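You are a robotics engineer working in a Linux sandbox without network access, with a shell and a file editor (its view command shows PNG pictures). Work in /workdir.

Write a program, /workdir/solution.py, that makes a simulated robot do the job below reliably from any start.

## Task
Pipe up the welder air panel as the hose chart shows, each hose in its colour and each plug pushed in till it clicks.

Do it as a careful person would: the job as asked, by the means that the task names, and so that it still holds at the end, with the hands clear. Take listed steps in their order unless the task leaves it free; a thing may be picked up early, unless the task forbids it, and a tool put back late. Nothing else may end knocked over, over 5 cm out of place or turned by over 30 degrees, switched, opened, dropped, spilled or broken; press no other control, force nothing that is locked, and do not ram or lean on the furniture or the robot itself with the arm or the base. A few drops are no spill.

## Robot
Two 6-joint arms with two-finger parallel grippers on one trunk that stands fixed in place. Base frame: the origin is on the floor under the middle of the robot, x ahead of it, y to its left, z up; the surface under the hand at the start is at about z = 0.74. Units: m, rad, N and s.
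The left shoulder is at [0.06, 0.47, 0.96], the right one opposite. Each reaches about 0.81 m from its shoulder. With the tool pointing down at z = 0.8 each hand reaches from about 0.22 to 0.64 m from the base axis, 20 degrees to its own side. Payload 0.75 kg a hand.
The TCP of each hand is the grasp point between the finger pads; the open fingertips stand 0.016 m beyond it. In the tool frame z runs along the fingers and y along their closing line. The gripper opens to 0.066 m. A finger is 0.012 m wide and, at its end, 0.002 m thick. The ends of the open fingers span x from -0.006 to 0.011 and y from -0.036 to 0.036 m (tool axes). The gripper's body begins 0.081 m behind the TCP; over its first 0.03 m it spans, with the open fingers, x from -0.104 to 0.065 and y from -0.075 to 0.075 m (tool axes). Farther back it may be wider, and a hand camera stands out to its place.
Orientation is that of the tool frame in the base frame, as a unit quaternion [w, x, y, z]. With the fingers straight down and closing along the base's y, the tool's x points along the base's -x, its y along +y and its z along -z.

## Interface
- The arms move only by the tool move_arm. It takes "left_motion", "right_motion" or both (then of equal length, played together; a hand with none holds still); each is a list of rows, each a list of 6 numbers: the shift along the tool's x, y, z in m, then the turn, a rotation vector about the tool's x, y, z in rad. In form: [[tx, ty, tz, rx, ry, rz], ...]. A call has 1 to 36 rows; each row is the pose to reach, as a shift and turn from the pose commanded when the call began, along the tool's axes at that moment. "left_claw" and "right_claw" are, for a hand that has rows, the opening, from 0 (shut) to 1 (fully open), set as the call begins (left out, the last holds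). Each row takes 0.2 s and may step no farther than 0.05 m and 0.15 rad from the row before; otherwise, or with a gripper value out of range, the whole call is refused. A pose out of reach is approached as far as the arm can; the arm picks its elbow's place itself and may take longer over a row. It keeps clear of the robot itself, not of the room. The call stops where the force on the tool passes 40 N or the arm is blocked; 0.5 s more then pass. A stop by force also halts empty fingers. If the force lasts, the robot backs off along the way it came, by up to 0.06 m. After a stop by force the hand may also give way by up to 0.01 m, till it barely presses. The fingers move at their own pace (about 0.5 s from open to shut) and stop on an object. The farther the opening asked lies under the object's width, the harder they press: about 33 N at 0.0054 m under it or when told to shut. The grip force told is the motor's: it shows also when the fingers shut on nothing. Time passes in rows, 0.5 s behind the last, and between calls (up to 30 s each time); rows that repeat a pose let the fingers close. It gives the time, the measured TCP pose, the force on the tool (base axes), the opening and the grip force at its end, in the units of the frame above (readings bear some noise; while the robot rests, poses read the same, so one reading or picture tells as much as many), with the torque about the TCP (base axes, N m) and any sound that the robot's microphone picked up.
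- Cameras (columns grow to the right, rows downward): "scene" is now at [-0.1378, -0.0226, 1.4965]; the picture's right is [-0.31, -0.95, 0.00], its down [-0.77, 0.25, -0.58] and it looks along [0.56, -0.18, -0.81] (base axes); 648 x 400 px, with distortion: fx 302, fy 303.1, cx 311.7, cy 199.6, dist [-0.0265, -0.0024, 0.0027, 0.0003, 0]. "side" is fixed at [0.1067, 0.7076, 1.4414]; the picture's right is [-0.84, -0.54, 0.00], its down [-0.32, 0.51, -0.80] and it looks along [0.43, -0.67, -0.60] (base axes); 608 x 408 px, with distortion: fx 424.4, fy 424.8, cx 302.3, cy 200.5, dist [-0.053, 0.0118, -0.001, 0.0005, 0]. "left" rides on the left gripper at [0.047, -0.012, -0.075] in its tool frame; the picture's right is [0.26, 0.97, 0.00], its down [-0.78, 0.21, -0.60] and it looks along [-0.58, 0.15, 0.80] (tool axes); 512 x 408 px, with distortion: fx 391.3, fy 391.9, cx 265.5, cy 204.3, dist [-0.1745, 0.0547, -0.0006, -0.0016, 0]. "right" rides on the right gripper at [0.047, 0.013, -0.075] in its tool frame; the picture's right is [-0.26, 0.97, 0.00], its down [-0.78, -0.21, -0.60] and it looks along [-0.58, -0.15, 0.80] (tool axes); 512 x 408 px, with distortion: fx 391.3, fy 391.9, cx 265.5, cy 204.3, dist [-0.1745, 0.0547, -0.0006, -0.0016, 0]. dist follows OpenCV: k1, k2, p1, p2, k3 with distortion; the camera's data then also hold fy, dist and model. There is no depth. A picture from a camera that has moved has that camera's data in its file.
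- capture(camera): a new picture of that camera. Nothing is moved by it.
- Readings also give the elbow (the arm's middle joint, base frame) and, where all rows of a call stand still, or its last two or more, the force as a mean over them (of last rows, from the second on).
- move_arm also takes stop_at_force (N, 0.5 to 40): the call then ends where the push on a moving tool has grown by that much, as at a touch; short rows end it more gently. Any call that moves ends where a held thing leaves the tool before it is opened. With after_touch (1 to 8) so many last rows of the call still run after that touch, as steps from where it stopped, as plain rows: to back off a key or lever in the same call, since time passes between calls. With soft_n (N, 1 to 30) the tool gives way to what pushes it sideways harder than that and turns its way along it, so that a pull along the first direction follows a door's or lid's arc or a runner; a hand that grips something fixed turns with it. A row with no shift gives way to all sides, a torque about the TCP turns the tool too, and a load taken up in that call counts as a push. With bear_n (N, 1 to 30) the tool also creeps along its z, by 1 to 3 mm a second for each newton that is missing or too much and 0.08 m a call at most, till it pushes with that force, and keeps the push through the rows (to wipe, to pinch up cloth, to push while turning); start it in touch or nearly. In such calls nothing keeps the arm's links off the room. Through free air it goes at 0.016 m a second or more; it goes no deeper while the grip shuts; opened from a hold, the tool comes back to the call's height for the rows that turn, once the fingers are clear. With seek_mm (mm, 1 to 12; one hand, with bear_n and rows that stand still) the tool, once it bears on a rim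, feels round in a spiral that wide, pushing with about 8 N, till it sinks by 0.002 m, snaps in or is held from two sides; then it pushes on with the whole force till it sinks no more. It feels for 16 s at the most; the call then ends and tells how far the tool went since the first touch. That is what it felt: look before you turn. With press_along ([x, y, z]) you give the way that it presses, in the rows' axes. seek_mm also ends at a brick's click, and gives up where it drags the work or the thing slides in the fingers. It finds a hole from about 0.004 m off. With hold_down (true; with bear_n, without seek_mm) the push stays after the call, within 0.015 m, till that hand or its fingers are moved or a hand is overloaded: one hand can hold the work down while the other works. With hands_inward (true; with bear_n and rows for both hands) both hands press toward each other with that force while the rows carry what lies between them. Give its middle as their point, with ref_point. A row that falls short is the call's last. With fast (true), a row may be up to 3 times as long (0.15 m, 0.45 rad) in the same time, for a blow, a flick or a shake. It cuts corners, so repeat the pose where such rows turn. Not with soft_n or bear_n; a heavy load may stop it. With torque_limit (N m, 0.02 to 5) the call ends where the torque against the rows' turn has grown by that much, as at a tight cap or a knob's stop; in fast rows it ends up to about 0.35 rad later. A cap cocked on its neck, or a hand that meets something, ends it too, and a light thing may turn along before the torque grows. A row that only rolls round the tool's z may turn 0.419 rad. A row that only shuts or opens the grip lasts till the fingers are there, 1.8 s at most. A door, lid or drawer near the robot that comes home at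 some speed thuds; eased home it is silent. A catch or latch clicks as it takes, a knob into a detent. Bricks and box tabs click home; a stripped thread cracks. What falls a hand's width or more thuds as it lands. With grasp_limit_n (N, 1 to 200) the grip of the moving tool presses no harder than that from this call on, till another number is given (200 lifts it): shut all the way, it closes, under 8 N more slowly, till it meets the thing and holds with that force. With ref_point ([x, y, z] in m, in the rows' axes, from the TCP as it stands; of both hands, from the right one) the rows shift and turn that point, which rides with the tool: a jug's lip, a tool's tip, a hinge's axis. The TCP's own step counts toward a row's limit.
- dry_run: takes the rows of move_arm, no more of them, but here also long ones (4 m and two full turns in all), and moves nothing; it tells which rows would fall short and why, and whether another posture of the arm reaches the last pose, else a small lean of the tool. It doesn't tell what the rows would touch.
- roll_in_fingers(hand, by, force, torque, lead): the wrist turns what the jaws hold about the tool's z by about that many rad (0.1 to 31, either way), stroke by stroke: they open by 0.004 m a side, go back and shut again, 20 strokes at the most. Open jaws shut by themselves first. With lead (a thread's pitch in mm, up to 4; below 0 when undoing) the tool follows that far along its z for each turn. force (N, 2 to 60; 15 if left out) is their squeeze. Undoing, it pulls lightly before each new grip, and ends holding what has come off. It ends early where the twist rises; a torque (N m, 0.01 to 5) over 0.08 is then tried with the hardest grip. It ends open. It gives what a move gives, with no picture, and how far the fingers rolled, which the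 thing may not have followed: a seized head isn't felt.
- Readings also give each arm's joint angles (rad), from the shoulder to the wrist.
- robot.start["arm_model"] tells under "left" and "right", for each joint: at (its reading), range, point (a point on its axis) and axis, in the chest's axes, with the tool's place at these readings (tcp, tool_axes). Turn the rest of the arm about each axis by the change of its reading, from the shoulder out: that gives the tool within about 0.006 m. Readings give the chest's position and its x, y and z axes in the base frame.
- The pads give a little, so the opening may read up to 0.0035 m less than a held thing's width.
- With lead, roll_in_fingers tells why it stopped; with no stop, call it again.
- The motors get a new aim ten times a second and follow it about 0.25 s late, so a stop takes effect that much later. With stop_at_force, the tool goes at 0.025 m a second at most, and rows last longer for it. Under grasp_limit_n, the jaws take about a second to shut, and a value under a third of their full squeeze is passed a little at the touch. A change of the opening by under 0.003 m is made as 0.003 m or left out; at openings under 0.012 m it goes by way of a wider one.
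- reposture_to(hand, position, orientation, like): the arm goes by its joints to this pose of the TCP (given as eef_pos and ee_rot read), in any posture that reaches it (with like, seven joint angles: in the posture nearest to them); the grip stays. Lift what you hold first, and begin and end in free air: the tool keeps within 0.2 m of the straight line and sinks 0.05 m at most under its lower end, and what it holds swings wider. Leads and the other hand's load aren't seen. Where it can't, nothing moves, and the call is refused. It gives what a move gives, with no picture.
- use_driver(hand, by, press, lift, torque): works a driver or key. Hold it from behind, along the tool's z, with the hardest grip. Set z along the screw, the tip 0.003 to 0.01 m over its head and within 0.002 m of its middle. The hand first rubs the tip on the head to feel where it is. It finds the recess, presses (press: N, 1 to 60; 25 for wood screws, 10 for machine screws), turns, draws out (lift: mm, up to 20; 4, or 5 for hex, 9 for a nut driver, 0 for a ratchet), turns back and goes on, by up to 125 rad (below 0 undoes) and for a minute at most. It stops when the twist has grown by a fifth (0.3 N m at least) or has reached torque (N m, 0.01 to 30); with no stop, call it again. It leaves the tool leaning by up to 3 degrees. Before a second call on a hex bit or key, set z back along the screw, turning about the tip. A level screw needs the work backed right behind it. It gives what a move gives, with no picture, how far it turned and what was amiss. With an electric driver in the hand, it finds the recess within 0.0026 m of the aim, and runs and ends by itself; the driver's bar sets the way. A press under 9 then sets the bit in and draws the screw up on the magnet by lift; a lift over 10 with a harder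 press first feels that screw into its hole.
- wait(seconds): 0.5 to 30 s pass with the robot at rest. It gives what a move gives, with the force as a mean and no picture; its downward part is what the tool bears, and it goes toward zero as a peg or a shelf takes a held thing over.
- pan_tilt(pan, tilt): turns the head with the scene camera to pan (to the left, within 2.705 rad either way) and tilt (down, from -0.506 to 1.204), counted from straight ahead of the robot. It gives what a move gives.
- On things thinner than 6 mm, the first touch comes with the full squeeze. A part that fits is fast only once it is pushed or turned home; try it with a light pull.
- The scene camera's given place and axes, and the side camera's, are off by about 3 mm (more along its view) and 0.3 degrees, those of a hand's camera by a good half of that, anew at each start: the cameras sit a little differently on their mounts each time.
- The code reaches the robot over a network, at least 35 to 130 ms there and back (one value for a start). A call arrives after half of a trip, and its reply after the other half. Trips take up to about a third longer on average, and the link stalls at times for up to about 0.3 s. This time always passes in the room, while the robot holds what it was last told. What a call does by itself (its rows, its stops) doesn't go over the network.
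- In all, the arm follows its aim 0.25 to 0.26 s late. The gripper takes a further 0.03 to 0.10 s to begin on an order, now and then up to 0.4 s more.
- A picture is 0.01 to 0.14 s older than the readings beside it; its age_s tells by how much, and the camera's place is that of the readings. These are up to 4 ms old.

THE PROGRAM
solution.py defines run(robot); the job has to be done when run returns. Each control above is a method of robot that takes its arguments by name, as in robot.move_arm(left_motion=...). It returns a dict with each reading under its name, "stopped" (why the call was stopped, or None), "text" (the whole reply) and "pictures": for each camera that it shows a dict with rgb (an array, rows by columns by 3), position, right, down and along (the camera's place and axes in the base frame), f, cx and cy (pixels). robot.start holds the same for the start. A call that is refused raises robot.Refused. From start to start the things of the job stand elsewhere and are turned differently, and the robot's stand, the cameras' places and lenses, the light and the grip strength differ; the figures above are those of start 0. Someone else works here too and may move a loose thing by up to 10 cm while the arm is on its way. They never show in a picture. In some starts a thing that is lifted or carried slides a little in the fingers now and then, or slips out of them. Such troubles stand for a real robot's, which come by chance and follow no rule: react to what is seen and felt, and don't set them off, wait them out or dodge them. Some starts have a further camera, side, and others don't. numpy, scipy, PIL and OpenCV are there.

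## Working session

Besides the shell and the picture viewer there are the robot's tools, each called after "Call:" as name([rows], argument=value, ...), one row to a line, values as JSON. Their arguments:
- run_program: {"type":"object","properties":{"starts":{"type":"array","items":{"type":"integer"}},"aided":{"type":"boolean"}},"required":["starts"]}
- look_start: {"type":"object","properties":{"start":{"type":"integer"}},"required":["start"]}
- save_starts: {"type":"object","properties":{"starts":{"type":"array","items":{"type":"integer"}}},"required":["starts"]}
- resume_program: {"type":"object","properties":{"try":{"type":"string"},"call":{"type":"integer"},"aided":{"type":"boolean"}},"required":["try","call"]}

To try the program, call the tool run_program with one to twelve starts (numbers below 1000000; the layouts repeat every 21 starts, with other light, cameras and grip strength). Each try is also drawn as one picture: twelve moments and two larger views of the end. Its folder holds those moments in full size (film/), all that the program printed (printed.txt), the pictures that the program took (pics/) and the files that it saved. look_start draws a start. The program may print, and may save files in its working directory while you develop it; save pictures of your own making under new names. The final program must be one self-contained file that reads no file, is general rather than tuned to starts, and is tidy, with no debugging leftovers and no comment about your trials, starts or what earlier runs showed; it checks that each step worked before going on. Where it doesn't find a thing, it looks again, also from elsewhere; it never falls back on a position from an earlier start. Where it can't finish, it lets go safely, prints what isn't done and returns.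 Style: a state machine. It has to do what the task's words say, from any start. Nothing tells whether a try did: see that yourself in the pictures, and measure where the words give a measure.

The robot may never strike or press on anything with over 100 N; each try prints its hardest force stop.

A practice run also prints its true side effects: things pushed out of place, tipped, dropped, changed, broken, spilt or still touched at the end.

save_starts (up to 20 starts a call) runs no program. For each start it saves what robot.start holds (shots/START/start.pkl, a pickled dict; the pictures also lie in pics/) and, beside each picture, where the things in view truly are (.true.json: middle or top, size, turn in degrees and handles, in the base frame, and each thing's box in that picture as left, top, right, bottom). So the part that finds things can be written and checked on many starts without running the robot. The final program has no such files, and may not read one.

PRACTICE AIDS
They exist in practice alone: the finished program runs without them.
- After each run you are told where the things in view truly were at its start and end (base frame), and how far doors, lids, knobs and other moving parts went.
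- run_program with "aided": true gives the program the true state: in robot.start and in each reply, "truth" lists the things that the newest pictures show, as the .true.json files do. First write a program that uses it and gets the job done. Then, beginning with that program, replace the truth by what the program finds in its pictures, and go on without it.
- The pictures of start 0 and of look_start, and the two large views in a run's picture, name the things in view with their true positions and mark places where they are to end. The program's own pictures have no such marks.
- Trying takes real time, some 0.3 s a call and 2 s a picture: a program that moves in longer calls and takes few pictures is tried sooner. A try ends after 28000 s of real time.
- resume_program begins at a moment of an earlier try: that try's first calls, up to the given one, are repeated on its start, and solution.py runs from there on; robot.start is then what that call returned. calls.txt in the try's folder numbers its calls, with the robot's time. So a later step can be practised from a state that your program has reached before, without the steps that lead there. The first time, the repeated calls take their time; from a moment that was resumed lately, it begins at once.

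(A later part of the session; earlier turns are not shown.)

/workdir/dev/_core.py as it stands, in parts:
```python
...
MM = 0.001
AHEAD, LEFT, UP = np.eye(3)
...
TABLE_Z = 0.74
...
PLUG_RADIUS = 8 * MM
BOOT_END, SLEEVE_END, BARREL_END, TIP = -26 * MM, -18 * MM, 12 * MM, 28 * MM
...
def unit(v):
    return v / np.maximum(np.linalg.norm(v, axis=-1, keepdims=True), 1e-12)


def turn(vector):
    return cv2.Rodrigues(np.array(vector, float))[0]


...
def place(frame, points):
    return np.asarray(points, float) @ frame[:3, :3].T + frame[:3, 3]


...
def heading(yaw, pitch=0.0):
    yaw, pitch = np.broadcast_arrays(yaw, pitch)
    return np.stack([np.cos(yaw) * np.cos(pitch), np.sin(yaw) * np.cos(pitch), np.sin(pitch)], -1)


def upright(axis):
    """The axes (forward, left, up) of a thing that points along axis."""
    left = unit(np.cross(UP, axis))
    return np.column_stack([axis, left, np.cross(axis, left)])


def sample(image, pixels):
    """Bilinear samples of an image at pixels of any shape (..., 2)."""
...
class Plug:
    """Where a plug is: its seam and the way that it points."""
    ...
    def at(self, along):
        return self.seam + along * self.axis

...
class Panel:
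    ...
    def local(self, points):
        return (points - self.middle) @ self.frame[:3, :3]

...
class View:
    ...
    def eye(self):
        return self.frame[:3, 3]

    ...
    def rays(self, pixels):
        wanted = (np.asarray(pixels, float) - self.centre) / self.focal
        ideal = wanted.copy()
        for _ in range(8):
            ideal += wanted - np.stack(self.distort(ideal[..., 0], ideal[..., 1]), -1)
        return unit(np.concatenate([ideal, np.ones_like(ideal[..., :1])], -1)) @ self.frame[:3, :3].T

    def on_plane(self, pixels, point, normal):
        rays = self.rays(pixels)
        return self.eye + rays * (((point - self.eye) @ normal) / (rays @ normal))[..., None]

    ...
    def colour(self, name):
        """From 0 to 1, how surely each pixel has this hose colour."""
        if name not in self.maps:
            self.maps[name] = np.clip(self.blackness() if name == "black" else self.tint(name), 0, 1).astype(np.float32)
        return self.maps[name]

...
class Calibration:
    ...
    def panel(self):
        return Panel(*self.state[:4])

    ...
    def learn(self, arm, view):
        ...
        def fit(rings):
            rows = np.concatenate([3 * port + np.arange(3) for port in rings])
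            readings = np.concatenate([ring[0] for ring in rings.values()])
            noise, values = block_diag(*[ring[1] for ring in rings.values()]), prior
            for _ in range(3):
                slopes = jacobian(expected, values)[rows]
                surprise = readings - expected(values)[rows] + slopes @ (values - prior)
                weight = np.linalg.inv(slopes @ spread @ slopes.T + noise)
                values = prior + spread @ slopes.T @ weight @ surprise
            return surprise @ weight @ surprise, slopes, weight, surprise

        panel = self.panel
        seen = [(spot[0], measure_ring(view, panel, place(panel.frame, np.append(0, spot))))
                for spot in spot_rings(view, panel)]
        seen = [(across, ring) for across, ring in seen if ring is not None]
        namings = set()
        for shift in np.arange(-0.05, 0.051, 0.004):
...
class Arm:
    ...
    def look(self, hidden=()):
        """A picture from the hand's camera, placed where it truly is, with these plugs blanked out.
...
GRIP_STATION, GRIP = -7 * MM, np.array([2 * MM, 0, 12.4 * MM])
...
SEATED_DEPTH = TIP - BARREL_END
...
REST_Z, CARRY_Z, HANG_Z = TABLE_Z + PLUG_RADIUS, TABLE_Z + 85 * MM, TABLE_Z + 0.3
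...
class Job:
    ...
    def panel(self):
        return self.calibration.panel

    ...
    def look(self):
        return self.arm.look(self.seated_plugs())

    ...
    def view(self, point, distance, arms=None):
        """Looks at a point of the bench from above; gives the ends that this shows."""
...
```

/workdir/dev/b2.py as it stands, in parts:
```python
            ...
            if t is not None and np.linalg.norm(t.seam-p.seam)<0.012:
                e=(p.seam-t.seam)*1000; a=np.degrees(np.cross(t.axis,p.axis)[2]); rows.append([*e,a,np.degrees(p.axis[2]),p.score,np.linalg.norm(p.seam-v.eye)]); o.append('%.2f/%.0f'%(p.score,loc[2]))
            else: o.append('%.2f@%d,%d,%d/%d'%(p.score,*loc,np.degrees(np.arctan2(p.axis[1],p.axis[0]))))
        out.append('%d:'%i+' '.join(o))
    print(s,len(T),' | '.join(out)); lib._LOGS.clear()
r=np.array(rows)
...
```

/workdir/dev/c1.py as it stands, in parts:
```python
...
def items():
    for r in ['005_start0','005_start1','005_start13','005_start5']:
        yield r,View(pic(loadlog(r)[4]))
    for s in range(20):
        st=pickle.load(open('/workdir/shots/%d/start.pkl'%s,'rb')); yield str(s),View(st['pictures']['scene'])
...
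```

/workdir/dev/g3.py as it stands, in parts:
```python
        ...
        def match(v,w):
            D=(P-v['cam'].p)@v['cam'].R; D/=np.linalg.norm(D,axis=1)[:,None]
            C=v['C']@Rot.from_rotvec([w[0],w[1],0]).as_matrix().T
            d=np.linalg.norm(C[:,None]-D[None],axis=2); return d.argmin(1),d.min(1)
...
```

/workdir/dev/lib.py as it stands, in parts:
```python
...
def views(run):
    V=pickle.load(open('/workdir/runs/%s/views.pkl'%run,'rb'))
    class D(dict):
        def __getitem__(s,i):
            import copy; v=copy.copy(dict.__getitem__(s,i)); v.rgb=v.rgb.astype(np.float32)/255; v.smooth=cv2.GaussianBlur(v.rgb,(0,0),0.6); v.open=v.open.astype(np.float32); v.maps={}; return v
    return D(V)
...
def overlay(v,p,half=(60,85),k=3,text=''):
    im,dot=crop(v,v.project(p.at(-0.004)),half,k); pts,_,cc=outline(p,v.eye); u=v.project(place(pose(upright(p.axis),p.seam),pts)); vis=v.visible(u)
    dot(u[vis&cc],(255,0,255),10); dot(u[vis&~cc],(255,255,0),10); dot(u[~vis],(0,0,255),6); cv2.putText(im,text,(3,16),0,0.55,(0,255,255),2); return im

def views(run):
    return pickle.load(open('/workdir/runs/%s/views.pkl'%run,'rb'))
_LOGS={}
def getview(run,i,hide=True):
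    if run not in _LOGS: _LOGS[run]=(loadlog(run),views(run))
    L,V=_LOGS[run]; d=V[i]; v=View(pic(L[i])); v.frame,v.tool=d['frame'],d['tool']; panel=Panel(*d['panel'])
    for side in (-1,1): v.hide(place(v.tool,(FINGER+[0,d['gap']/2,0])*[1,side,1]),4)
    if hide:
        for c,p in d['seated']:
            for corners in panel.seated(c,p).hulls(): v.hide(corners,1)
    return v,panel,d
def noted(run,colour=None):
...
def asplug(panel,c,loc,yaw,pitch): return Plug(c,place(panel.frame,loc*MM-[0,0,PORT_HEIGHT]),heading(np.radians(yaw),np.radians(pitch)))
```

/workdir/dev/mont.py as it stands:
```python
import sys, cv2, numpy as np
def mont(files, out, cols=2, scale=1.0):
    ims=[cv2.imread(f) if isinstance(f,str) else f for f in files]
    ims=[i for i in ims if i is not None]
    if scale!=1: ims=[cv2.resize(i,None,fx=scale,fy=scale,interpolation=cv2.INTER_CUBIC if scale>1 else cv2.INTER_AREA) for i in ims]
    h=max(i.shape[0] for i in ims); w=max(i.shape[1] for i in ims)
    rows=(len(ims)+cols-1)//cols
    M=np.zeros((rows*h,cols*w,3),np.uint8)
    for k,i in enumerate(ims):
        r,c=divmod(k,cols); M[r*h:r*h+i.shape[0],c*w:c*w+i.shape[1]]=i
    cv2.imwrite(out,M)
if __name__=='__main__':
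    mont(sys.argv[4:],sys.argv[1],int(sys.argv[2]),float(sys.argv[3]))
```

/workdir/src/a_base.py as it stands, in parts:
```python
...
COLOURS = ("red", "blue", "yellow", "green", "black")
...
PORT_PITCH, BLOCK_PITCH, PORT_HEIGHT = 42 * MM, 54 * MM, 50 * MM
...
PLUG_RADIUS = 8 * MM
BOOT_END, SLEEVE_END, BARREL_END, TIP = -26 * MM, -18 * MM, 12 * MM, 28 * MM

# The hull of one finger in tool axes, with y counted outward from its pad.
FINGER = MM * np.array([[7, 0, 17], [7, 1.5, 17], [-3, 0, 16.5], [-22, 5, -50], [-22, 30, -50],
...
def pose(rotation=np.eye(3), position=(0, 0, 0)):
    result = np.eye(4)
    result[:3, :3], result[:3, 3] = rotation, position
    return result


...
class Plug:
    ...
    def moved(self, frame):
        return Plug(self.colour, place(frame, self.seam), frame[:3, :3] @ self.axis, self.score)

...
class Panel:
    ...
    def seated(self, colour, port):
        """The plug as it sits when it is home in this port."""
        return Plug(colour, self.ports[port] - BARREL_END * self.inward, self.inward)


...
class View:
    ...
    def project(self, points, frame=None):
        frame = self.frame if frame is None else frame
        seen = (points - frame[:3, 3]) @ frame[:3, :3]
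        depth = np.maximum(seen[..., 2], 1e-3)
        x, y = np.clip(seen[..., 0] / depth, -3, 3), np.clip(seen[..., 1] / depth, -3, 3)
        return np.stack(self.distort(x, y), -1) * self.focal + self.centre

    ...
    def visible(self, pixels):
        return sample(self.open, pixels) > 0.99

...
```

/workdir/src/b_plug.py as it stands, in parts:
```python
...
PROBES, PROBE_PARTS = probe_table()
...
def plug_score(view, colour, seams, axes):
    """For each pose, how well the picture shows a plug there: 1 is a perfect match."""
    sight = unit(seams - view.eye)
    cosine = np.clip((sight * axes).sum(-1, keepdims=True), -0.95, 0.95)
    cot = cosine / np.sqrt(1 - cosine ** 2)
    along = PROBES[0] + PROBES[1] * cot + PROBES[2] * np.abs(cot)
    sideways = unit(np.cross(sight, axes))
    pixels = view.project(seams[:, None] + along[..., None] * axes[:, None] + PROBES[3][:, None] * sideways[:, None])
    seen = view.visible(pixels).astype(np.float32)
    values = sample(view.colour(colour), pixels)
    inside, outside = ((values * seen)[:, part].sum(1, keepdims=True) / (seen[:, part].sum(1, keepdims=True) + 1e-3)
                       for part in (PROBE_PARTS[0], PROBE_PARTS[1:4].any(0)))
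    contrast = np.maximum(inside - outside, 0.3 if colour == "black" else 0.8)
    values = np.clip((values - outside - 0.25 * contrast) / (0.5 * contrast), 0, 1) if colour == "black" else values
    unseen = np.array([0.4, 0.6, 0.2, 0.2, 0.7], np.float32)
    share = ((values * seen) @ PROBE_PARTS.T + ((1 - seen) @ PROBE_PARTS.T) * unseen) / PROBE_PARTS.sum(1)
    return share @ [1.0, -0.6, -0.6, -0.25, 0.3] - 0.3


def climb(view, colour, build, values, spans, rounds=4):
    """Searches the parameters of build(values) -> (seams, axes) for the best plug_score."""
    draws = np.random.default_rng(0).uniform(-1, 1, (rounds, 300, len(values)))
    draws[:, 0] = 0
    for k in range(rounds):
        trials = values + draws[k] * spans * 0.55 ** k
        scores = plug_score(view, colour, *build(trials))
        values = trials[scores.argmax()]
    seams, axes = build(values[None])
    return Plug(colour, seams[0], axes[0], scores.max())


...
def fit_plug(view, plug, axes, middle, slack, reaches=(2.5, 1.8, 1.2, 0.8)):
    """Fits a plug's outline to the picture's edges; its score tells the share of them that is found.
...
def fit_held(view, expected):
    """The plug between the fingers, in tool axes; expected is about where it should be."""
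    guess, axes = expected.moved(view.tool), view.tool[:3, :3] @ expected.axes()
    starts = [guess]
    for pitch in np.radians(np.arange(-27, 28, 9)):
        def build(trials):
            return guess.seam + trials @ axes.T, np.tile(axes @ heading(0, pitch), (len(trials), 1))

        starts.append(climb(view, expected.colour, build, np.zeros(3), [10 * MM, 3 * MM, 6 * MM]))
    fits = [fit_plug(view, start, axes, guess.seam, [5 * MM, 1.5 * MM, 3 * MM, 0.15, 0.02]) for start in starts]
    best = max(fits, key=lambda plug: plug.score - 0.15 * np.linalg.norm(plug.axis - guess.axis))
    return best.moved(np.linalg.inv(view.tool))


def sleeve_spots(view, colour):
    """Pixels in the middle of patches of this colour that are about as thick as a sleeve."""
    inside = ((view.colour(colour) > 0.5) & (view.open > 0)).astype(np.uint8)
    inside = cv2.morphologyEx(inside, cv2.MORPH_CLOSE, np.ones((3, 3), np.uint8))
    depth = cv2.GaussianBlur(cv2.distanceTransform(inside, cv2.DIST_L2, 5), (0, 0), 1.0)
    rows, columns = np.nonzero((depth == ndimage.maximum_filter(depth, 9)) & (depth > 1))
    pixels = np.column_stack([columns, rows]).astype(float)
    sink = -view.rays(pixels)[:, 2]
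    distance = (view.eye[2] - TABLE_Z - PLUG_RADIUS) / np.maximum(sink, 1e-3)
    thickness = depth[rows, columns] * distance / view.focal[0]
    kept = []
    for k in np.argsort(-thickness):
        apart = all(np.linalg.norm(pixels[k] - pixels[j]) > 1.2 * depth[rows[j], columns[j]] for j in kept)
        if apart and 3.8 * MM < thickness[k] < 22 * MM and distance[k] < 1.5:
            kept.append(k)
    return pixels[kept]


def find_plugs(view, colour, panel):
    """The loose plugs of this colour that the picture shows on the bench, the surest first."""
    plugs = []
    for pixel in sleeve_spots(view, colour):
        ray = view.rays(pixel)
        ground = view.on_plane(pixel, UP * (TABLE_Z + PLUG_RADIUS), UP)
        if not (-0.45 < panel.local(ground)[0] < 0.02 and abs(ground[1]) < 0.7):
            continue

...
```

View /workdir/pics/a.png

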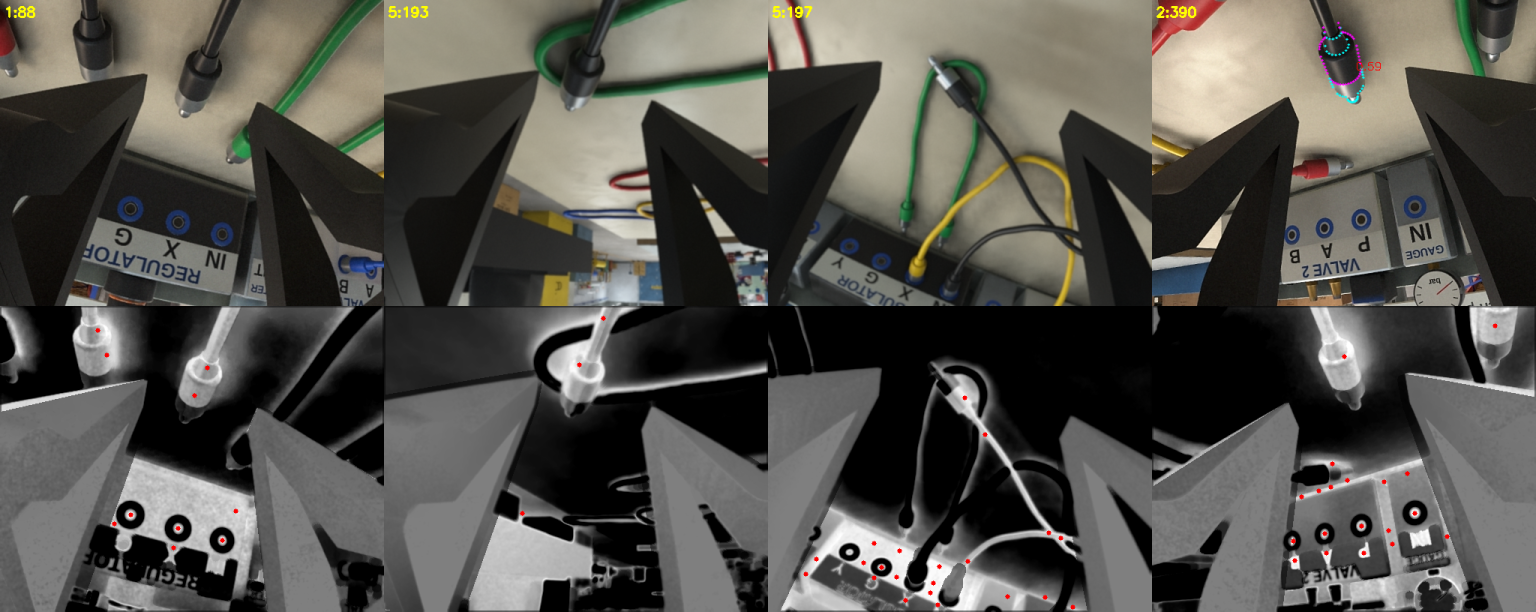

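```bash
cd /workdir; python - <<'P'
s=open('src/b_plug.py').read()
old=s[s.index("    values = sample(view.colour(colour), pixels)\n    inside"):s.index("def climb")]
new='''    values = sample(view.colour(colour), pixels)
    if colour == "black":
        values = np.clip((values - 0.42) / 0.28, 0, 1)
    unseen = np.array([0.4, 0.6, 0.2, 0.2, 0.7], np.float32)
    share = ((values * seen) @ PROBE_PARTS.T + ((1 - seen) @ PROBE_PARTS.T) * unseen) / PROBE_PARTS.sum(1)
    return share @ [1.0, -0.6, -0.6, -0.25, 0.3] - 0.3


'''
s=s.replace(old,new)
s=s.replace('inside = ((view.colour(colour) > 0.5)','inside = ((view.colour(colour) > 0.56)')
old=s[s.index("def find_plugs"):]
new='''def fit_lying(view, plug):
    """Fits a plug that is expected to lie on the bench about here; its score is for edges and colours together."""
    middle = np.append(plug.seam[:2], TABLE_Z + PLUG_RADIUS)
    plug = fit_plug(view, plug, upright(unit(plug.axis * [1, 1, 0])), middle, [0.02, 0.02, 1.5 * MM, 0.06, 0.3])
    plug.parts = plug.score, plug_score(view, plug.colour, plug.seam[None], plug.axis[None])[0]
    plug.score = 0.5 * (plug_score(view, plug.colour, plug.seam[None], plug.axis[None])[0] + plug.score)
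    return plug


def refit(view, plug):
    """The best fit near where a plug was last seen."""
    axes = upright(plug.axis)
    shifts = MM * np.array(list(itertools.product((-4, 0, 4), (-2.5, 0, 2.5), (0,))))
    return max((fit_lying(view, Plug(plug.colour, plug.seam + axes @ shift, plug.axis)) for shift in shifts),
               key=lambda fit: fit.score)


def find_plugs(view, colour, panel):
    """The loose plugs of this colour that the picture shows on the bench, the surest first."""
    plugs = []
    for pixel in sleeve_spots(view, colour):
        ray = view.rays(pixel)
        ground = view.on_plane(pixel, UP * (TABLE_Z + PLUG_RADIUS), UP)
        if not (-0.45 < panel.local(ground)[0] < 0.01 and abs(ground[1]) < 0.7):
            continue

        def build(trials):
            axes = heading(trials[:, 3], trials[:, 4])
            middles = ground + np.outer(trials[:, 2] / ray[2], ray) + trials[:, :2] @ np.eye(3)[:2]
            return middles - SLEEVE_END / 2 * axes, axes

        trials = np.array([(dx, dy, 0, yaw, 0) for yaw in np.radians(np.arange(0, 360, 12))
                           for dx in (-3 * MM, 0, 3 * MM) for dy in (-3 * MM, 0, 3 * MM)])
        scores = plug_score(view, colour, *build(trials))
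        if scores.max() < 0.2:
            continue
        for spans in ([4 * MM, 4 * MM, 0, 0.25, 0], [4 * MM, 4 * MM, 6 * MM, 0.25, 0.12]):
            plug = climb(view, colour, build, trials[scores.argmax()], spans)
            if plug.score > 0.3:
                plugs.append(fit_lying(view, plug))
    kept = []
    for plug in sorted(plugs, key=lambda plug: -plug.score):
        clear = panel.local(np.array([plug.at(TIP), plug.at(-0.04)]))[:, 0].max() < 8 * MM
        if plug.score > 0.4 and clear and all(np.linalg.norm(plug.at(-9 * MM) - other.at(-9 * MM)) > 14 * MM for other in kept):
            kept.append(plug)
    return kept

'''
s=s.replace(old,new); open('src/b_plug.py','w').write(s)
s=open('dev/b2.py').read()
s=s.replace("o.append('%.2f/%.0f'%(p.score,loc[2]))","o.append('%.0f+%.0f/%.0f'%(*np.array(p.parts)*100,loc[2]))").replace("o.append('%.2f@%d,%d,%d/%d'%(p.score,","o.append('%.0f+%.0f@%d,%d,%d/%d'%(*np.array(p.parts)*100,")
s=s.replace("        out.append(","""        if i in near:
            j=max(k for k in idx if k<i); v0,p0,_=getview(run,j); c=[p for p in find_plugs(v0,'black',p0)]
            if c:
                tip=place(v.tool,GRIP+[0,0,0.04]); q=min(c,key=lambda p:np.linalg.norm(p.seam-tip)); r=refit(v,q); o.append('REFIT %.0f+%.0f d%s yaw %.0f'%(*np.array(r.parts)*100,((r.seam-q.seam)*1000).round(1),np.degrees(np.cross(q.axis,r.axis)[2])))
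        out.append(""").replace("    out=[]\n","    out=[]; near=(88,127,147,193,390,400,406,351); idx=sorted(set(idx)|({199} if s==5 else {351} if s==7 else set())); near+=(199,)\n")
open('dev/b2.py','w').write(s)
P
cd dev; time python b2.py
```

```text
1 2 8:88+53/8 39+48@-154,-79,7/-145 | 10:82+83/8 80+72/8 | 17:78+60/7 36+46@-147,-77,8/-139 | 86:80+67/7 79+56/7 | 88:81+70/6 44+67@-134,-64,11/5 REFIT 82+70 d[ 1.2  0.6 -0.7] yaw -0 | 125:79+78@-199,21,7/-78 | 127:81+63@-201,21,7/-77 REFIT 85+63 d[-1.4  0.4  0.3] yaw 0
13 2 10:82+68/8 81+47/8 | 17:82+39/8 | 89:81+67/7 75+53/7 45+38@-100,-65,8/9 | 122:71+51/7 | 126:80+55/7 76+50/8 52+59@-154,-71,7/-17 53+45@-143,-64,7/166 52+45@-132,-20,7/-8 40+40@-108,-64,8/12
0 2 10:87+76/8 83+74/8 | 17:83+65/8 | 112:87+85/7
5 2 10:82+80/8 78+62/8 43+37@-179,-69,8/12 | 17:73+55/8 58+47@-152,-72,8/154 | 145:84+76/7 76+64/8 44+39@-171,-71,7/10 | 147:75+72/7 84+59/7 REFIT 84+59 d[ 2.  -0.2 -0.3] yaw -0 | 189:76+71@-212,4,8/-121 | 193:38+58@-200,22,11/-14 REFIT 66+16 d[-4.1 -2.6  1.4] yaw -1 | 197:76+52@-215,4,11/-124 59+33@-42,33,8/-177 28+55@-111,118,8/-98 | 199:REFIT 68+0 d[-1.5 -2.8 -1.2] yaw 1
2 2 10:87+76/8 82+72/8 51+37@-136,121,7/-173 | 17:62+74/8 60+65/8 | 78:62+69/8 | 262:74+71/8 80+53@-154,-106,7/-16 | 388:87+83@-154,-98,7/-15 | 390:79+56@-154,-98,7/-15 34+64@-153,-40,8/-107 REFIT 84+56 d[ 0.7 -0.5  0. ] yaw 0 | 398:87+81@-145,-96,7/-11 39+43@-155,-39,7/-116 41+41@-200,-78,8/5 | 400:81+48@-144,-96,7/-11 49+58@-155,-91,14/-12 49+55/8 REFIT 81+48 d[ 0.8 -0.5 -0.3] yaw 0 | 404:84+82@-145,-96,7/-11 55+70/8 | 406:55+60@-144,-96,7/-14 37+68/8 REFIT 81+56 d[ 0.7 -0.2 -0.4] yaw 0 | 448:81+63@-189,24,9/-136 43+43@-102,96,7/-108 | 458:77+82@-189,27,8/-135 | 460:79+80@-188,25,8/-135 | 466:81+81@-189,26,8/-136
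7 2 10:82+81/8 81+58/8 | 17:82+67/8 | 249:52+57/8 | 277:76+50/8 73+51/7 | 349:79+53/8 38+57/8 37+44@-139,-37,8/-10 41+40@-38,-8,8/5 | 351:36+47@-109,-72,7/150 36+45@-97,-57,7/-126 REFIT 81+57 d[ 1.1 -0.2 -0.3] yaw -1 | 380: | 388: | 396: | 420: | 442:
far 38 mean [ 0.96  0.82 -0.36  1.91  0.73  0.7   0.28] sd [3.5  3.53 0.35 7.28 1.06 0.08 0.04] min 0.48
near 5 mean [ -1.52  -2.68  -0.91 -22.03  -2.69   0.65   0.14] sd [ 4.03  6.07  0.63 27.95  5.53  0.1   0.01] min 0.52
real	0m12.839s
user	0m12.567s
sys	0m0.141s
```

```bash
cd /workdir; python - <<'P'
s=open('src/b_plug.py').read()
old=s[s.index("def fit_lying"):]
new='''def fit_lying(view, plug):
    """Fits a plug that is expected to lie on the bench about here; its score is for edges and colours together."""
    middle = np.append(plug.seam[:2], REST_Z)
    plug = fit_plug(view, plug, upright(unit(plug.axis * [1, 1, 0])), middle, [0.02, 0.02, 1.5 * MM, 0.06, 0.3])
    plug.score = 0.65 * plug.score + 0.35 * plug_score(view, plug.colour, plug.seam[None], plug.axis[None])[0]
    return plug


def refit(view, plug):
    """The best fit close to a guess."""
    shifts = MM * np.array([(0, 0, 0), (-4, 0, 0), (4, 0, 0), (0, -3, 0), (0, 3, 0), (-3, 0, 4), (3, 0, 4)])
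    fits = [fit_lying(view, plug.moved(pose(position=shift))) for shift in shifts @ upright(plug.axis).T]
    return max(fits, key=lambda fit: fit.score)


def guess_plugs(view, colour, panel):
    """Rough poses of plugs on the bench, from the patches of their colour."""
    for pixel in sleeve_spots(view, colour):
        ray, ground = view.rays(pixel), view.on_plane(pixel, UP * REST_Z, UP)
        if not (-0.45 < panel.local(ground)[0] < 0.01 and abs(ground[1]) < 0.7):
            continue

        def build(trials):
            axes = heading(trials[:, 3], trials[:, 4])
            middles = ground + np.outer(trials[:, 2] / ray[2], ray) + trials[:, :2] @ np.eye(3)[:2]
            return middles - SLEEVE_END / 2 * axes, axes

        trials = np.array([(dx, dy, 0, yaw, 0) for yaw in np.radians(np.arange(0, 360, 12))
                           for dx in (-3 * MM, 0, 3 * MM) for dy in (-3 * MM, 0, 3 * MM)])
        scores = plug_score(view, colour, *build(trials))
        if scores.max() > 0.2:
            for spans in ([4 * MM, 4 * MM, 0, 0.25, 0], [4 * MM, 4 * MM, 9 * MM, 0.25, 0.2]):
                yield climb(view, colour, build, trials[scores.argmax()], spans)


def find_plugs(view, colour, panel, hints=()):
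    """The loose plugs of this colour that the picture shows, the surest first; hints are where some were before."""
    plugs = [fit_lying(view, guess) for guess in guess_plugs(view, colour, panel) if guess.score > 0.3]
    plugs += [refit(view, hint) for hint in hints if view.visible(view.project(hint.seam))]
    kept = []
    for plug in sorted(plugs, key=lambda plug: -plug.score):
        if all(np.linalg.norm(plug.at(-9 * MM) - other.at(-9 * MM)) > 16 * MM for other in kept):
            plug = refit(view, plug) if 0.42 < plug.score < 0.72 else plug
            if plug.score > 0.57 and panel.local(np.array([plug.at(TIP), plug.at(-0.04)]))[:, 0].max() < 8 * MM:
                kept.append(plug)
    return kept


def find_in_port(view, colour, panel, port):
    """The plug of this colour that sticks in a port, however deep, or None."""
    home = panel.seated(colour, port)
    axes = panel.frame[:3, :3]

    def build(trials):
        return home.seam + trials @ axes.T, np.tile(home.axis, (len(trials), 1))

    guess = climb(view, colour, build, np.array([-4 * MM, 0, 0]), [9 * MM, 4 * MM, 2 * MM])
    plug = max((fit_plug(view, start, axes, home.seam, [0.01, 3 * MM, 1.5 * MM, 0.03, 0.03]) for start in (guess, home)),
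               key=lambda fit: fit.score)
    plug.score = 0.65 * plug.score + 0.35 * guess.score
    return plug if plug.score > 0.5 and view.visible(view.project(plug.seam)) else None


def trace_hose(view, plug):
    """Follows the hose over the bench from a plug's boot; gives rows of (x, y, heading), 5 mm apart."""
    bends = np.array(list(itertools.product(np.linspace(-0.25, 0.25, 15), repeat=3)))
    yaws = np.arctan2(plug.axis[1], plug.axis[0]) + np.cumsum(np.repeat(bends, 6, axis=1), axis=1)
    points = plug.at(BOOT_END) - 5 * MM * np.cumsum(heading(yaws), axis=1)
    points[..., 2] = np.maximum(np.linspace(REST_Z, TABLE_Z - 4 * MM, 18), TABLE_Z + 3 * MM)
    middle, left, right = (sample(view.colour(plug.colour) * view.open, view.project(points + side * heading(yaws + np.pi / 2)))
                           for side in (0, 6 * MM, -6 * MM))
    ridge = middle - 0.4 * (left + right)
    best = (ridge.mean(1) - 0.5 * (bends ** 2).sum(1)).argmax()
    return np.column_stack([points[best, :, :2], yaws[best]])[:np.sum(np.cumsum(ridge[best] < 0.2) < 5)]

'''
s=s.replace(old,new); open('src/b_plug.py','w').write(s)
s=open('src/a_base.py').read()
s=s.replace("BOOT_END, SLEEVE_END, BARREL_END, TIP = -26 * MM, -18 * MM, 12 * MM, 28 * MM\n","BOOT_END, SLEEVE_END, BARREL_END, TIP = -26 * MM, -18 * MM, 12 * MM, 28 * MM\nREST_Z = TABLE_Z + PLUG_RADIUS\n")
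open('src/a_base.py','w').write(s)
P
cat > dev/b4.py <<'P'
from lib import *
import lib
# compare new detector with run-008 notes on all looks without held plug; and in-port finder
t0=time.time(); S=[]; D=[]; E=[]; n=0
for s in map(int,sys.argv[1:]):
    run='008_start%d'%s; N=noted(run); V=views(run); out=[]
    for i in sorted(V):
        if V[i]['held']: continue
        v,panel,d=getview(run,i); n+=1
        for c in COLOURS:
            old=[(asplug(panel,*k[1:5]),k[5]) for k in N if k[0]==i and k[1]==c]
            P=find_plugs(v,c,panel)
            for p,sc in old:
                m=[q for q in P if np.linalg.norm(q.seam-p.seam)<0.012]
                if not m: out.append('miss %d %s %.2f'%(i,c,sc))
                else: S.append((sc,m[0].score))
            for q in P:
                if q.score<0.66 and not any(np.linalg.norm(q.seam-p.seam)<0.012 for p,_ in old): out.append('new %d %s %.2f %s'%(i,c,q.score,((panel.local(q.seam)+[0,0,PORT_HEIGHT])*1000).round().astype(int)))
        v,panel,d=getview(run,i,False); seated=dict((p,c) for c,p in d['seated']); row=[]
        for port in range(16):
            home=panel.seated('red',port); u=v.project(np.array([home.at(-0.03),home.at(0.012)]))
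            if not v.visible(u).all() or np.linalg.norm(home.seam-v.eye)>0.33: continue
            if port in seated:
                q=find_in_port(v,seated[port],panel,port)
                if q is None: out.append('noport %d %s%d'%(i,seated[port],port))
                else: row.append([*(panel.local(q.seam)-panel.local(home.seam))*1000,q.score,0])
            else:
                for c in ('black','blue'):
                    q=find_in_port(v,c,panel,port)
                    if q is not None: out.append('falseport %d %s%d %.2f'%(i,c,port,q.score))
        if len(row)>1:
            row=np.array(row); row[:,4]=row[:,0]-np.median(row[:,0]); E+=list(row[:,4])
        D+=list(row)
    print(s,' | '.join(out)); lib._LOGS.clear()
print(np.percentile(S,[2,10,50],axis=0)); print(np.percentile(D,[1,5,50,95,99],axis=0),len(D),np.percentile(E,[1,5,95,99]),(time.time()-t0)/n)
P
cd dev; python b4.py 1 13 0 5 2 7
```

```text
1 new 17 red 0.58 [-133 -108    8] | falseport 56 blue4 0.53 | miss 88 black 0.58 | new 88 black 0.64 [-124  -68    6] | falseport 88 blue8 0.52 | new 127 blue 0.62 [ -83 -353   17] | new 127 blue 0.59 [ -69 -413    8] | falseport 161 blue13 0.65 | falseport 161 black14 0.52 | falseport 161 blue14 0.57 | miss 191 yellow 0.50 | miss 254 blue 0.54 | falseport 258 blue13 0.71
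13 falseport 95 blue13 0.53 | new 128 black 0.62 [-409 -455    8] | miss 205 red 0.51 | miss 334 red 0.93 | miss 345 red 0.95 | miss 358 red 0.92 | miss 373 red 0.56
0 miss 15 red 0.51 | miss 50 yellow 0.52 | miss 145 blue 0.52 | miss 193 blue 0.58 | miss 289 yellow 0.52 | miss 291 green 0.50 | falseport 291 black5 0.53 | falseport 291 blue5 0.54
5 new 10 red 0.57 [ -70 -151    8] | miss 13 blue 0.75 | miss 13 blue 0.54 | falseport 20 black3 0.52 | miss 47 red 0.57 | new 116 red 0.63 [-120  376    2] | new 116 red 0.63 [-125  355    8] | noport 175 black6 | miss 177 red 0.51 | noport 177 black6 | noport 179 black6 | new 183 black 0.65 [-213    2    8] | noport 183 black6 | miss 193 black 0.51 | miss 197 green 0.52 | new 199 blue 0.61 [-378 -398   -3] | miss 290 red 0.57 | miss 296 red 0.59 | miss 302 red 0.58
2 miss 10 yellow 0.54 | miss 15 red 0.50 | miss 183 green 0.51 | miss 194 yellow 0.54 | new 196 green 0.57 [-40  -1   8] | new 266 black 0.61 [-155 -106    8] | miss 390 black 0.50 | miss 398 black 0.52 | new 400 red 0.60 [ -55 -167    8] | miss 400 black 0.58 | new 406 red 0.60 [ -53 -169    7] | miss 406 black 0.51 | falseport 444 black6 0.55 | miss 450 green 0.51 | new 452 yellow 0.64 [-115 -264    8] | miss 480 yellow 0.55 | miss 494 green 0.55 | falseport 538 blue10 0.52 | miss 575 blue 0.54
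7 miss 10 red 0.54 | falseport 21 blue10 0.51 | noport 52 red12 | falseport 60 blue11 0.73 | falseport 66 blue11 0.70 | miss 249 black 0.53 | new 277 yellow 0.64 [-115 -192    8] | miss 277 black 0.59 | miss 313 blue 0.53 | new 349 black 0.65 [-73 -46   7] | miss 380 black 0.54 | miss 386 red 0.51 | miss 388 black 0.51 | miss 396 black 0.52 | miss 406 red 0.53 | noport 412 black6 | miss 420 black 0.51 | miss 432 red 0.62 | new 432 red 0.61 [-78 343   9] | noport 436 black6 | miss 442 black 0.57
[[0.59   0.6309]
 [0.7    0.7307]
 [0.89   0.8703]]
[[-1.2193 -0.7968 -1.7618  0.6431 -0.4996]
 [-0.3155 -0.6077 -1.3777  0.8192 -0.2886]
 [ 0.5988  0.108  -0.7009  0.8913  0.    ]
 [ 1.5458  0.7866  0.247   0.9302  0.2943]
 [ 2.4039  1.3729  0.4937  0.9395  0.4996]] 140 [-0.5817 -0.3401  0.3401  0.5817] 0.6425129483255108
```

```bash
cd /workdir; python - <<'P'
s=open('src/b_plug.py').read()
s=s.replace("""    plug.score = 0.65 * plug.score + 0.35 * guess.score
    return plug if plug.score > 0.5 and""","""    plug.parts = plug.score, plug_score(view, colour, plug.seam[None], plug.axis[None])[0], guess.score
    return plug if""")
open('dev/_alt.py','w').write(s[s.index('def find_in_port'):s.index('def trace_hose')])
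P
cat > dev/b5.py <<'P'
from lib import *
import lib
exec(open('_alt.py').read())
R={}
for s in (1,13,0,5,2,7):
    run='008_start%d'%s; V=views(run)
    for i in sorted(V):
        if V[i]['held']: continue
        v,panel,d=getview(run,i,False); seated=dict((p,c) for c,p in d['seated'])
        for port in range(16):
            home=panel.seated('red',port); u=v.project(np.array([home.at(-0.03),home.at(0.012)]))
            if not v.visible(u).all() or np.linalg.norm(home.seam-v.eye)>0.33: continue
            for c in [seated[port]] if port in seated else ('black','blue'):
                q=find_in_port(v,c,panel,port)
                if q is not None: R.setdefault((port in seated,c if c in('black','blue') else 'other'),[]).append([*q.parts,*(panel.local(q.seam)-panel.local(home.seam))*1000,s*1000+i,port])
    lib._LOGS.clear()
for k,r in R.items():
    r=np.array(r); o=np.argsort(r[:,0]*(1 if k[0] else -1)); print(k,len(r)); print(r[o[:7 if k[1]!='other' else 3]].round(2))
P
cd dev; python b5.py
```

```text
(False, 'black') 464
[[   0.71    0.17    0.24   -3.54    0.47   -0.04 2444.      6.  ]
 [   0.65    0.31    0.27   25.58    0.52    2.34 5020.      3.  ]
 [   0.59    0.04    0.07   12.45    2.33    0.54 7021.     10.  ]
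 [   0.59    0.19    0.14   -1.1     0.05    4.29 1056.      4.  ]
 [   0.59    0.35    0.32   23.41   -2.23    1.77 7060.     11.  ]
 [   0.59   -0.      0.13   -3.48    0.64   -0.1  2448.      6.  ]
 [   0.59    0.11    0.11   14.78    2.33    0.58 2082.      5.  ]]
(False, 'blue') 464
[[   0.96   -0.14    0.28   -4.91   -3.77    2.65 7060.     11.  ]
 [   0.9    -0.14    0.34   -5.01   -2.06    3.64 7066.     11.  ]
 [   0.83   -0.14    0.48   -9.08   -3.07    1.87 1258.     13.  ]
 [   0.76   -0.51    0.44    5.28   -1.61   -1.71 1161.     13.  ]
 [   0.69   -0.54    0.19   13.4    -2.08    0.86 7021.     10.  ]
 [   0.67   -0.37    0.27    6.35    0.05    3.21 1056.      4.  ]
 [   0.67   -0.44    0.38    0.45    3.24    1.53 1161.     14.  ]]
(True, 'blue') 70
[[   0.63    0.69    0.88    1.34    1.25   -1.26 5273.      0.  ]
 [   0.77    0.88    0.94    0.04   -0.27   -0.46 1380.     14.  ]
 [   0.78    0.76    0.85    1.41    0.75   -1.16 5262.      0.  ]
 [   0.78    0.59    0.8     0.12    0.06   -0.66 2152.      0.  ]
 [   0.79    0.9     0.97    0.67   -0.04   -0.72 7432.      3.  ]
 [   0.8     0.98    0.99    0.6    -0.05   -0.69 1054.      3.  ]
 [   0.8     0.91    0.98    1.55    1.45   -1.6  5116.      0.  ]]
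(True, 'black') 10
[[   0.57    0.02    0.14   -0.94   -0.07    0.39 5175.      6.  ]
 [   0.58   -0.1     0.13   -0.26    0.43   -0.06 7412.      6.  ]
 [   0.59   -0.08    0.15   -0.64   -0.02    0.05 5183.      6.  ]
 [   0.6    -0.11    0.17   -0.11    0.37   -0.1  7436.      6.  ]
 [   0.66    0.03    0.18   -0.85   -0.15    0.14 5177.      6.  ]
 [   0.66    0.05    0.14   -0.68   -0.23    0.1  5179.      6.  ]
 [   0.71    0.06    0.26   -0.23    0.15    0.16 1191.      6.  ]]
(True, 'other') 67
[[   0.49    0.27    0.38   -2.95    1.68    1.53 7052.     12.  ]
 [   0.74    0.93    1.      0.44   -0.6    -0.36 5186.      4.  ]
 [   0.75    0.96    0.98    1.29    0.58   -1.11 5258.      1.  ]]
```

```bash
cd /workdir; python - <<'P'
s=open('src/b_plug.py').read()
old=s[s.index("    plug.score = 0.65 * plug.score + 0.35 * guess.score"):s.index("def trace_hose")]
new='''    depth, sideways, rise = (plug.seam - home.seam) @ axes
    plausible = -SEATED_DEPTH < depth < 4 * MM and np.hypot(sideways, rise) < 3.5 * MM
    tinted = colour == "black" or plug_score(view, colour, plug.seam[None], plug.axis[None])[0] > 0.25
    return plug if plausible and tinted and plug.score > 0.5 and view.visible(view.project(plug.seam)) else None


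'''
s=s.replace(old,new)
s=s.replace("""            if plug.score > 0.57 and panel.local(np.array([plug.at(TIP), plug.at(-0.04)]))[:, 0].max() < 8 * MM:
""","""            in_front = panel.local(np.array([plug.at(TIP), plug.at(-0.04)]))[:, 0].max() < 8 * MM
            if in_front and plug.score > (0.6 if colour == "black" else 0.52):
""")
open('src/b_plug.py','w').write(s)
s=open('src/a_base.py').read()
s=s.replace("REST_Z = TABLE_Z + PLUG_RADIUS\n","REST_Z, SEATED_DEPTH = TABLE_Z + PLUG_RADIUS, TIP - BARREL_END\n")
open('src/a_base.py','w').write(s)
P
cat > dev/b6.py <<'P'
from lib import *
import lib
ims=[]
for s in (1,13,0,5,2,7):
    run='008_start%d'%s; V=views(run); out=[]
    for i in sorted(V):
        h=V[i]['held']
        if not h or not (h[0]=='black' or h[3]<0.66): continue
        v,panel,d=getview(run,i,False); old=Plug(*h); new=fit_held(v,old)
        out.append('%d %s %.2f>%.2f d%.1f'%(i,h[0],h[3],new.score,1000*np.linalg.norm(new.at(TIP)-old.at(TIP))))
        if i not in (411,427,443,459,475): ims.append(overlay(v,new.moved(v.tool),(55,75),2,'%d:%d %.2f'%(s,i,new.score)))
    print(s,' | '.join(out)); lib._LOGS.clear()
ims=ims[:21]
while len(ims)%7: ims.append(ims[0]*0)
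cv2.imwrite('/workdir/pics/a.png',np.vstack([np.hstack(ims[k:k+7]) for k in range(0,len(ims),7)]))
P
cd dev; python b6.py
```

```text
1 95 black 0.72>0.73 d0.1 | 99 black 0.75>0.75 d0.1 | 131 black 0.75>0.75 d0.1 | 135 black 0.72>0.68 d0.2 | 294 blue 0.61>0.72 d13.9 | 298 blue 0.61>0.73 d14.3 | 309 blue 0.57>0.73 d13.0 | 320 blue 0.60>0.63 d0.7 | 387 blue 0.46>0.45 d1.2 | 391 blue 0.45>0.56 d9.7 | 411 blue 0.48>0.57 d3.4 | 427 blue 0.54>0.52 d0.7 | 450 blue 0.54>0.54 d10.5 | 482 blue 0.48>0.64 d10.7
13 214 blue 0.60>0.60 d0.2
0 
5 151 black 0.79>0.78 d0.2 | 155 black 0.67>0.67 d2.0 | 203 black 0.77>0.75 d0.2 | 207 black 0.73>0.70 d0.1
2 410 black 0.82>0.82 d0.2 | 414 black 0.85>0.85 d0.1
7 355 black 0.71>0.71 d0.1 | 359 black 0.71>0.72 d0.0
```

View /workdir/pics/a.png

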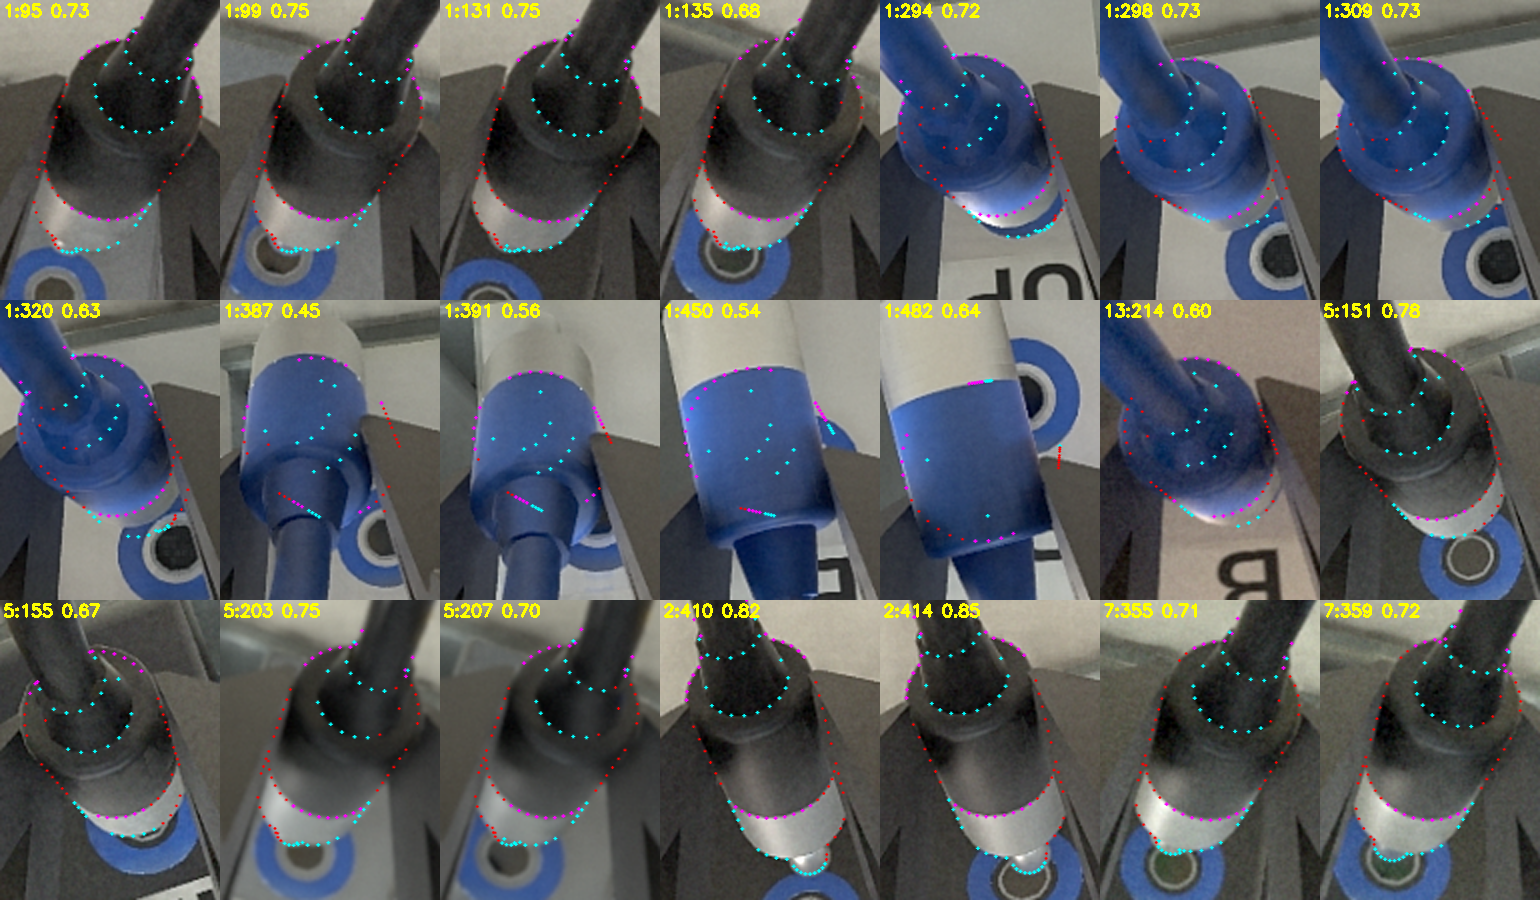

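```bash
cd /workdir; python - <<'P'
s=open('src/b_plug.py').read()
old=s[s.index("    fits = [fit_plug(view, start, axes, guess.seam"):s.index("def sleeve_spots")]
new='''    for _ in range(3):
        fits = [fit_plug(view, start, axes, guess.seam, [5 * MM, 1.5 * MM, 3 * MM, 0.15, 0.02]) for start in starts]
        best = max(fits, key=lambda plug: plug.score - 0.15 * np.linalg.norm(plug.axis - guess.axis))
        if best.score > 0.76:
            break
        sight = unit(best.seam - view.eye)
        starts = [best] + [Plug(best.colour, best.seam + depth * MM * sight, turn(pitch * axes[:, 1]) @ best.axis)
                           for depth in (-8, -3, 3, 8) for pitch in (-0.1, 0, 0.1)]
    return best.moved(np.linalg.inv(view.tool))


'''
s=s.replace(old,new); open('src/b_plug.py','w').write(s)
P
cat > dev/b7.py <<'P'
from lib import *
import lib,re
t0=time.time(); n=0
for s in (1,13,0,5,2,7):
    run='008_start%d'%s; V=views(run); out=[]; tilt=None; seq=[]
    for l in open('/workdir/runs/%s/trace.txt'%run):
        m=re.match(r'GRASP.* tilt (\S+)',l)
        if m: tilt=float(m.group(1)); seq.append((tilt,[]))
        m=re.match(r'\s+#(\d+) look.*held',l)
        if m: seq[-1][1].append(int(m.group(1)))
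    for tilt,idx in seq:
        ax=np.array([-np.cos(tilt),0,np.sin(tilt)]); p=None; row=[]; big=False
        for i in idx[:2]:
            h=V[i]['held']; v,panel,d=getview(run,i,False); p=fit_held(v,p or Plug(h[0],GRIP-GRIP_STATION*ax,ax)); n+=1
            o=(p.at(GRIP_STATION)-GRIP)*1000; dd=(p.at(TIP)-Plug(*h).at(TIP))*1000; dn=np.array([np.sin(tilt),0,np.cos(tilt)])
            big|=np.linalg.norm(dd)>1.5 or p.score<0.68 or o@dn>2.5 or abs(o@ax)>5
            row.append('%d s%.2f>%.2f along %.1f down %.1f p%.0f dtip %.1f,%.1f'%(i,h[3],p.score,o@ax,o@dn,np.degrees(np.arctan2(p.axis[2],-p.axis[0])-tilt),dd@ax,dd@dn))
        if big: print(s,tilt,h[0],' | '.join(row))
    lib._LOGS.clear()
print(n,(time.time()-t0)/n)
P
cd dev; python b7.py
```

```text
1 0.55 yellow 199 s0.73>0.75 along -4.1 down -0.9 p0 dtip -1.4,-0.6 | 203 s0.75>0.76 along -4.6 down -1.2 p0 dtip 0.1,0.0
1 0.85 blue 294 s0.61>0.92 along -1.7 down 1.3 p-0 dtip 4.9,11.0 | 298 s0.61>0.87 along -1.6 down 1.4 p-0 dtip 7.6,12.1
1 0.85 blue 387 s0.46>0.71 along 10.1 down 12.6 p16 dtip 12.3,16.6 | 391 s0.45>0.70 along 9.7 down 12.7 p17 dtip 5.9,17.4
13 0.45 yellow 133 s0.79>0.73 along 0.3 down -2.9 p2 dtip -2.9,-1.0 | 137 s0.76>0.75 along -0.0 down -3.1 p2 dtip -0.2,-0.1
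13 0.85 blue 214 s0.60>0.64 along -0.5 down -0.2 p-2 dtip -0.2,-0.0 | 218 s0.70>0.73 along -0.4 down -0.2 p-2 dtip -0.3,-0.0
13 0.65 red 249 s0.68>0.73 along -4.5 down 0.1 p-2 dtip -0.1,0.1 | 253 s0.78>0.79 along -5.2 down -0.3 p-1 dtip 0.2,0.0
13 0.55 red 282 s0.68>0.86 along 7.9 down 0.3 p2 dtip -2.9,1.9 | 286 s0.76>0.77 along 8.6 down 0.7 p1 dtip 0.0,-0.1
0 0.55 blue 150 s0.71>0.72 along -4.9 down -2.0 p1 dtip -0.1,-0.0 | 154 s0.81>0.81 along -5.0 down -1.6 p1 dtip -0.0,-0.0
5 0.65 black 151 s0.79>0.78 along -2.5 down -0.7 p5 dtip 0.2,0.0 | 155 s0.67>0.68 along 0.4 down 0.4 p5 dtip 1.9,0.5
2 0.45 black 410 s0.82>0.82 along 3.2 down 4.2 p-1 dtip -0.1,-0.0 | 414 s0.85>0.85 along 3.4 down 4.4 p-1 dtip -0.0,-0.0
7 0.65 green 106 s0.80>0.79 along -6.1 down 3.6 p1 dtip -0.1,-0.2 | 110 s0.71>0.73 along -7.0 down 3.2 p2 dtip -0.3,-0.0
7 0.65 black 355 s0.71>0.74 along 0.2 down -2.1 p-3 dtip -1.5,0.7 | 359 s0.71>0.75 along 1.6 down -1.4 p-8 dtip -0.1,0.0
106 0.31988722648260726
```

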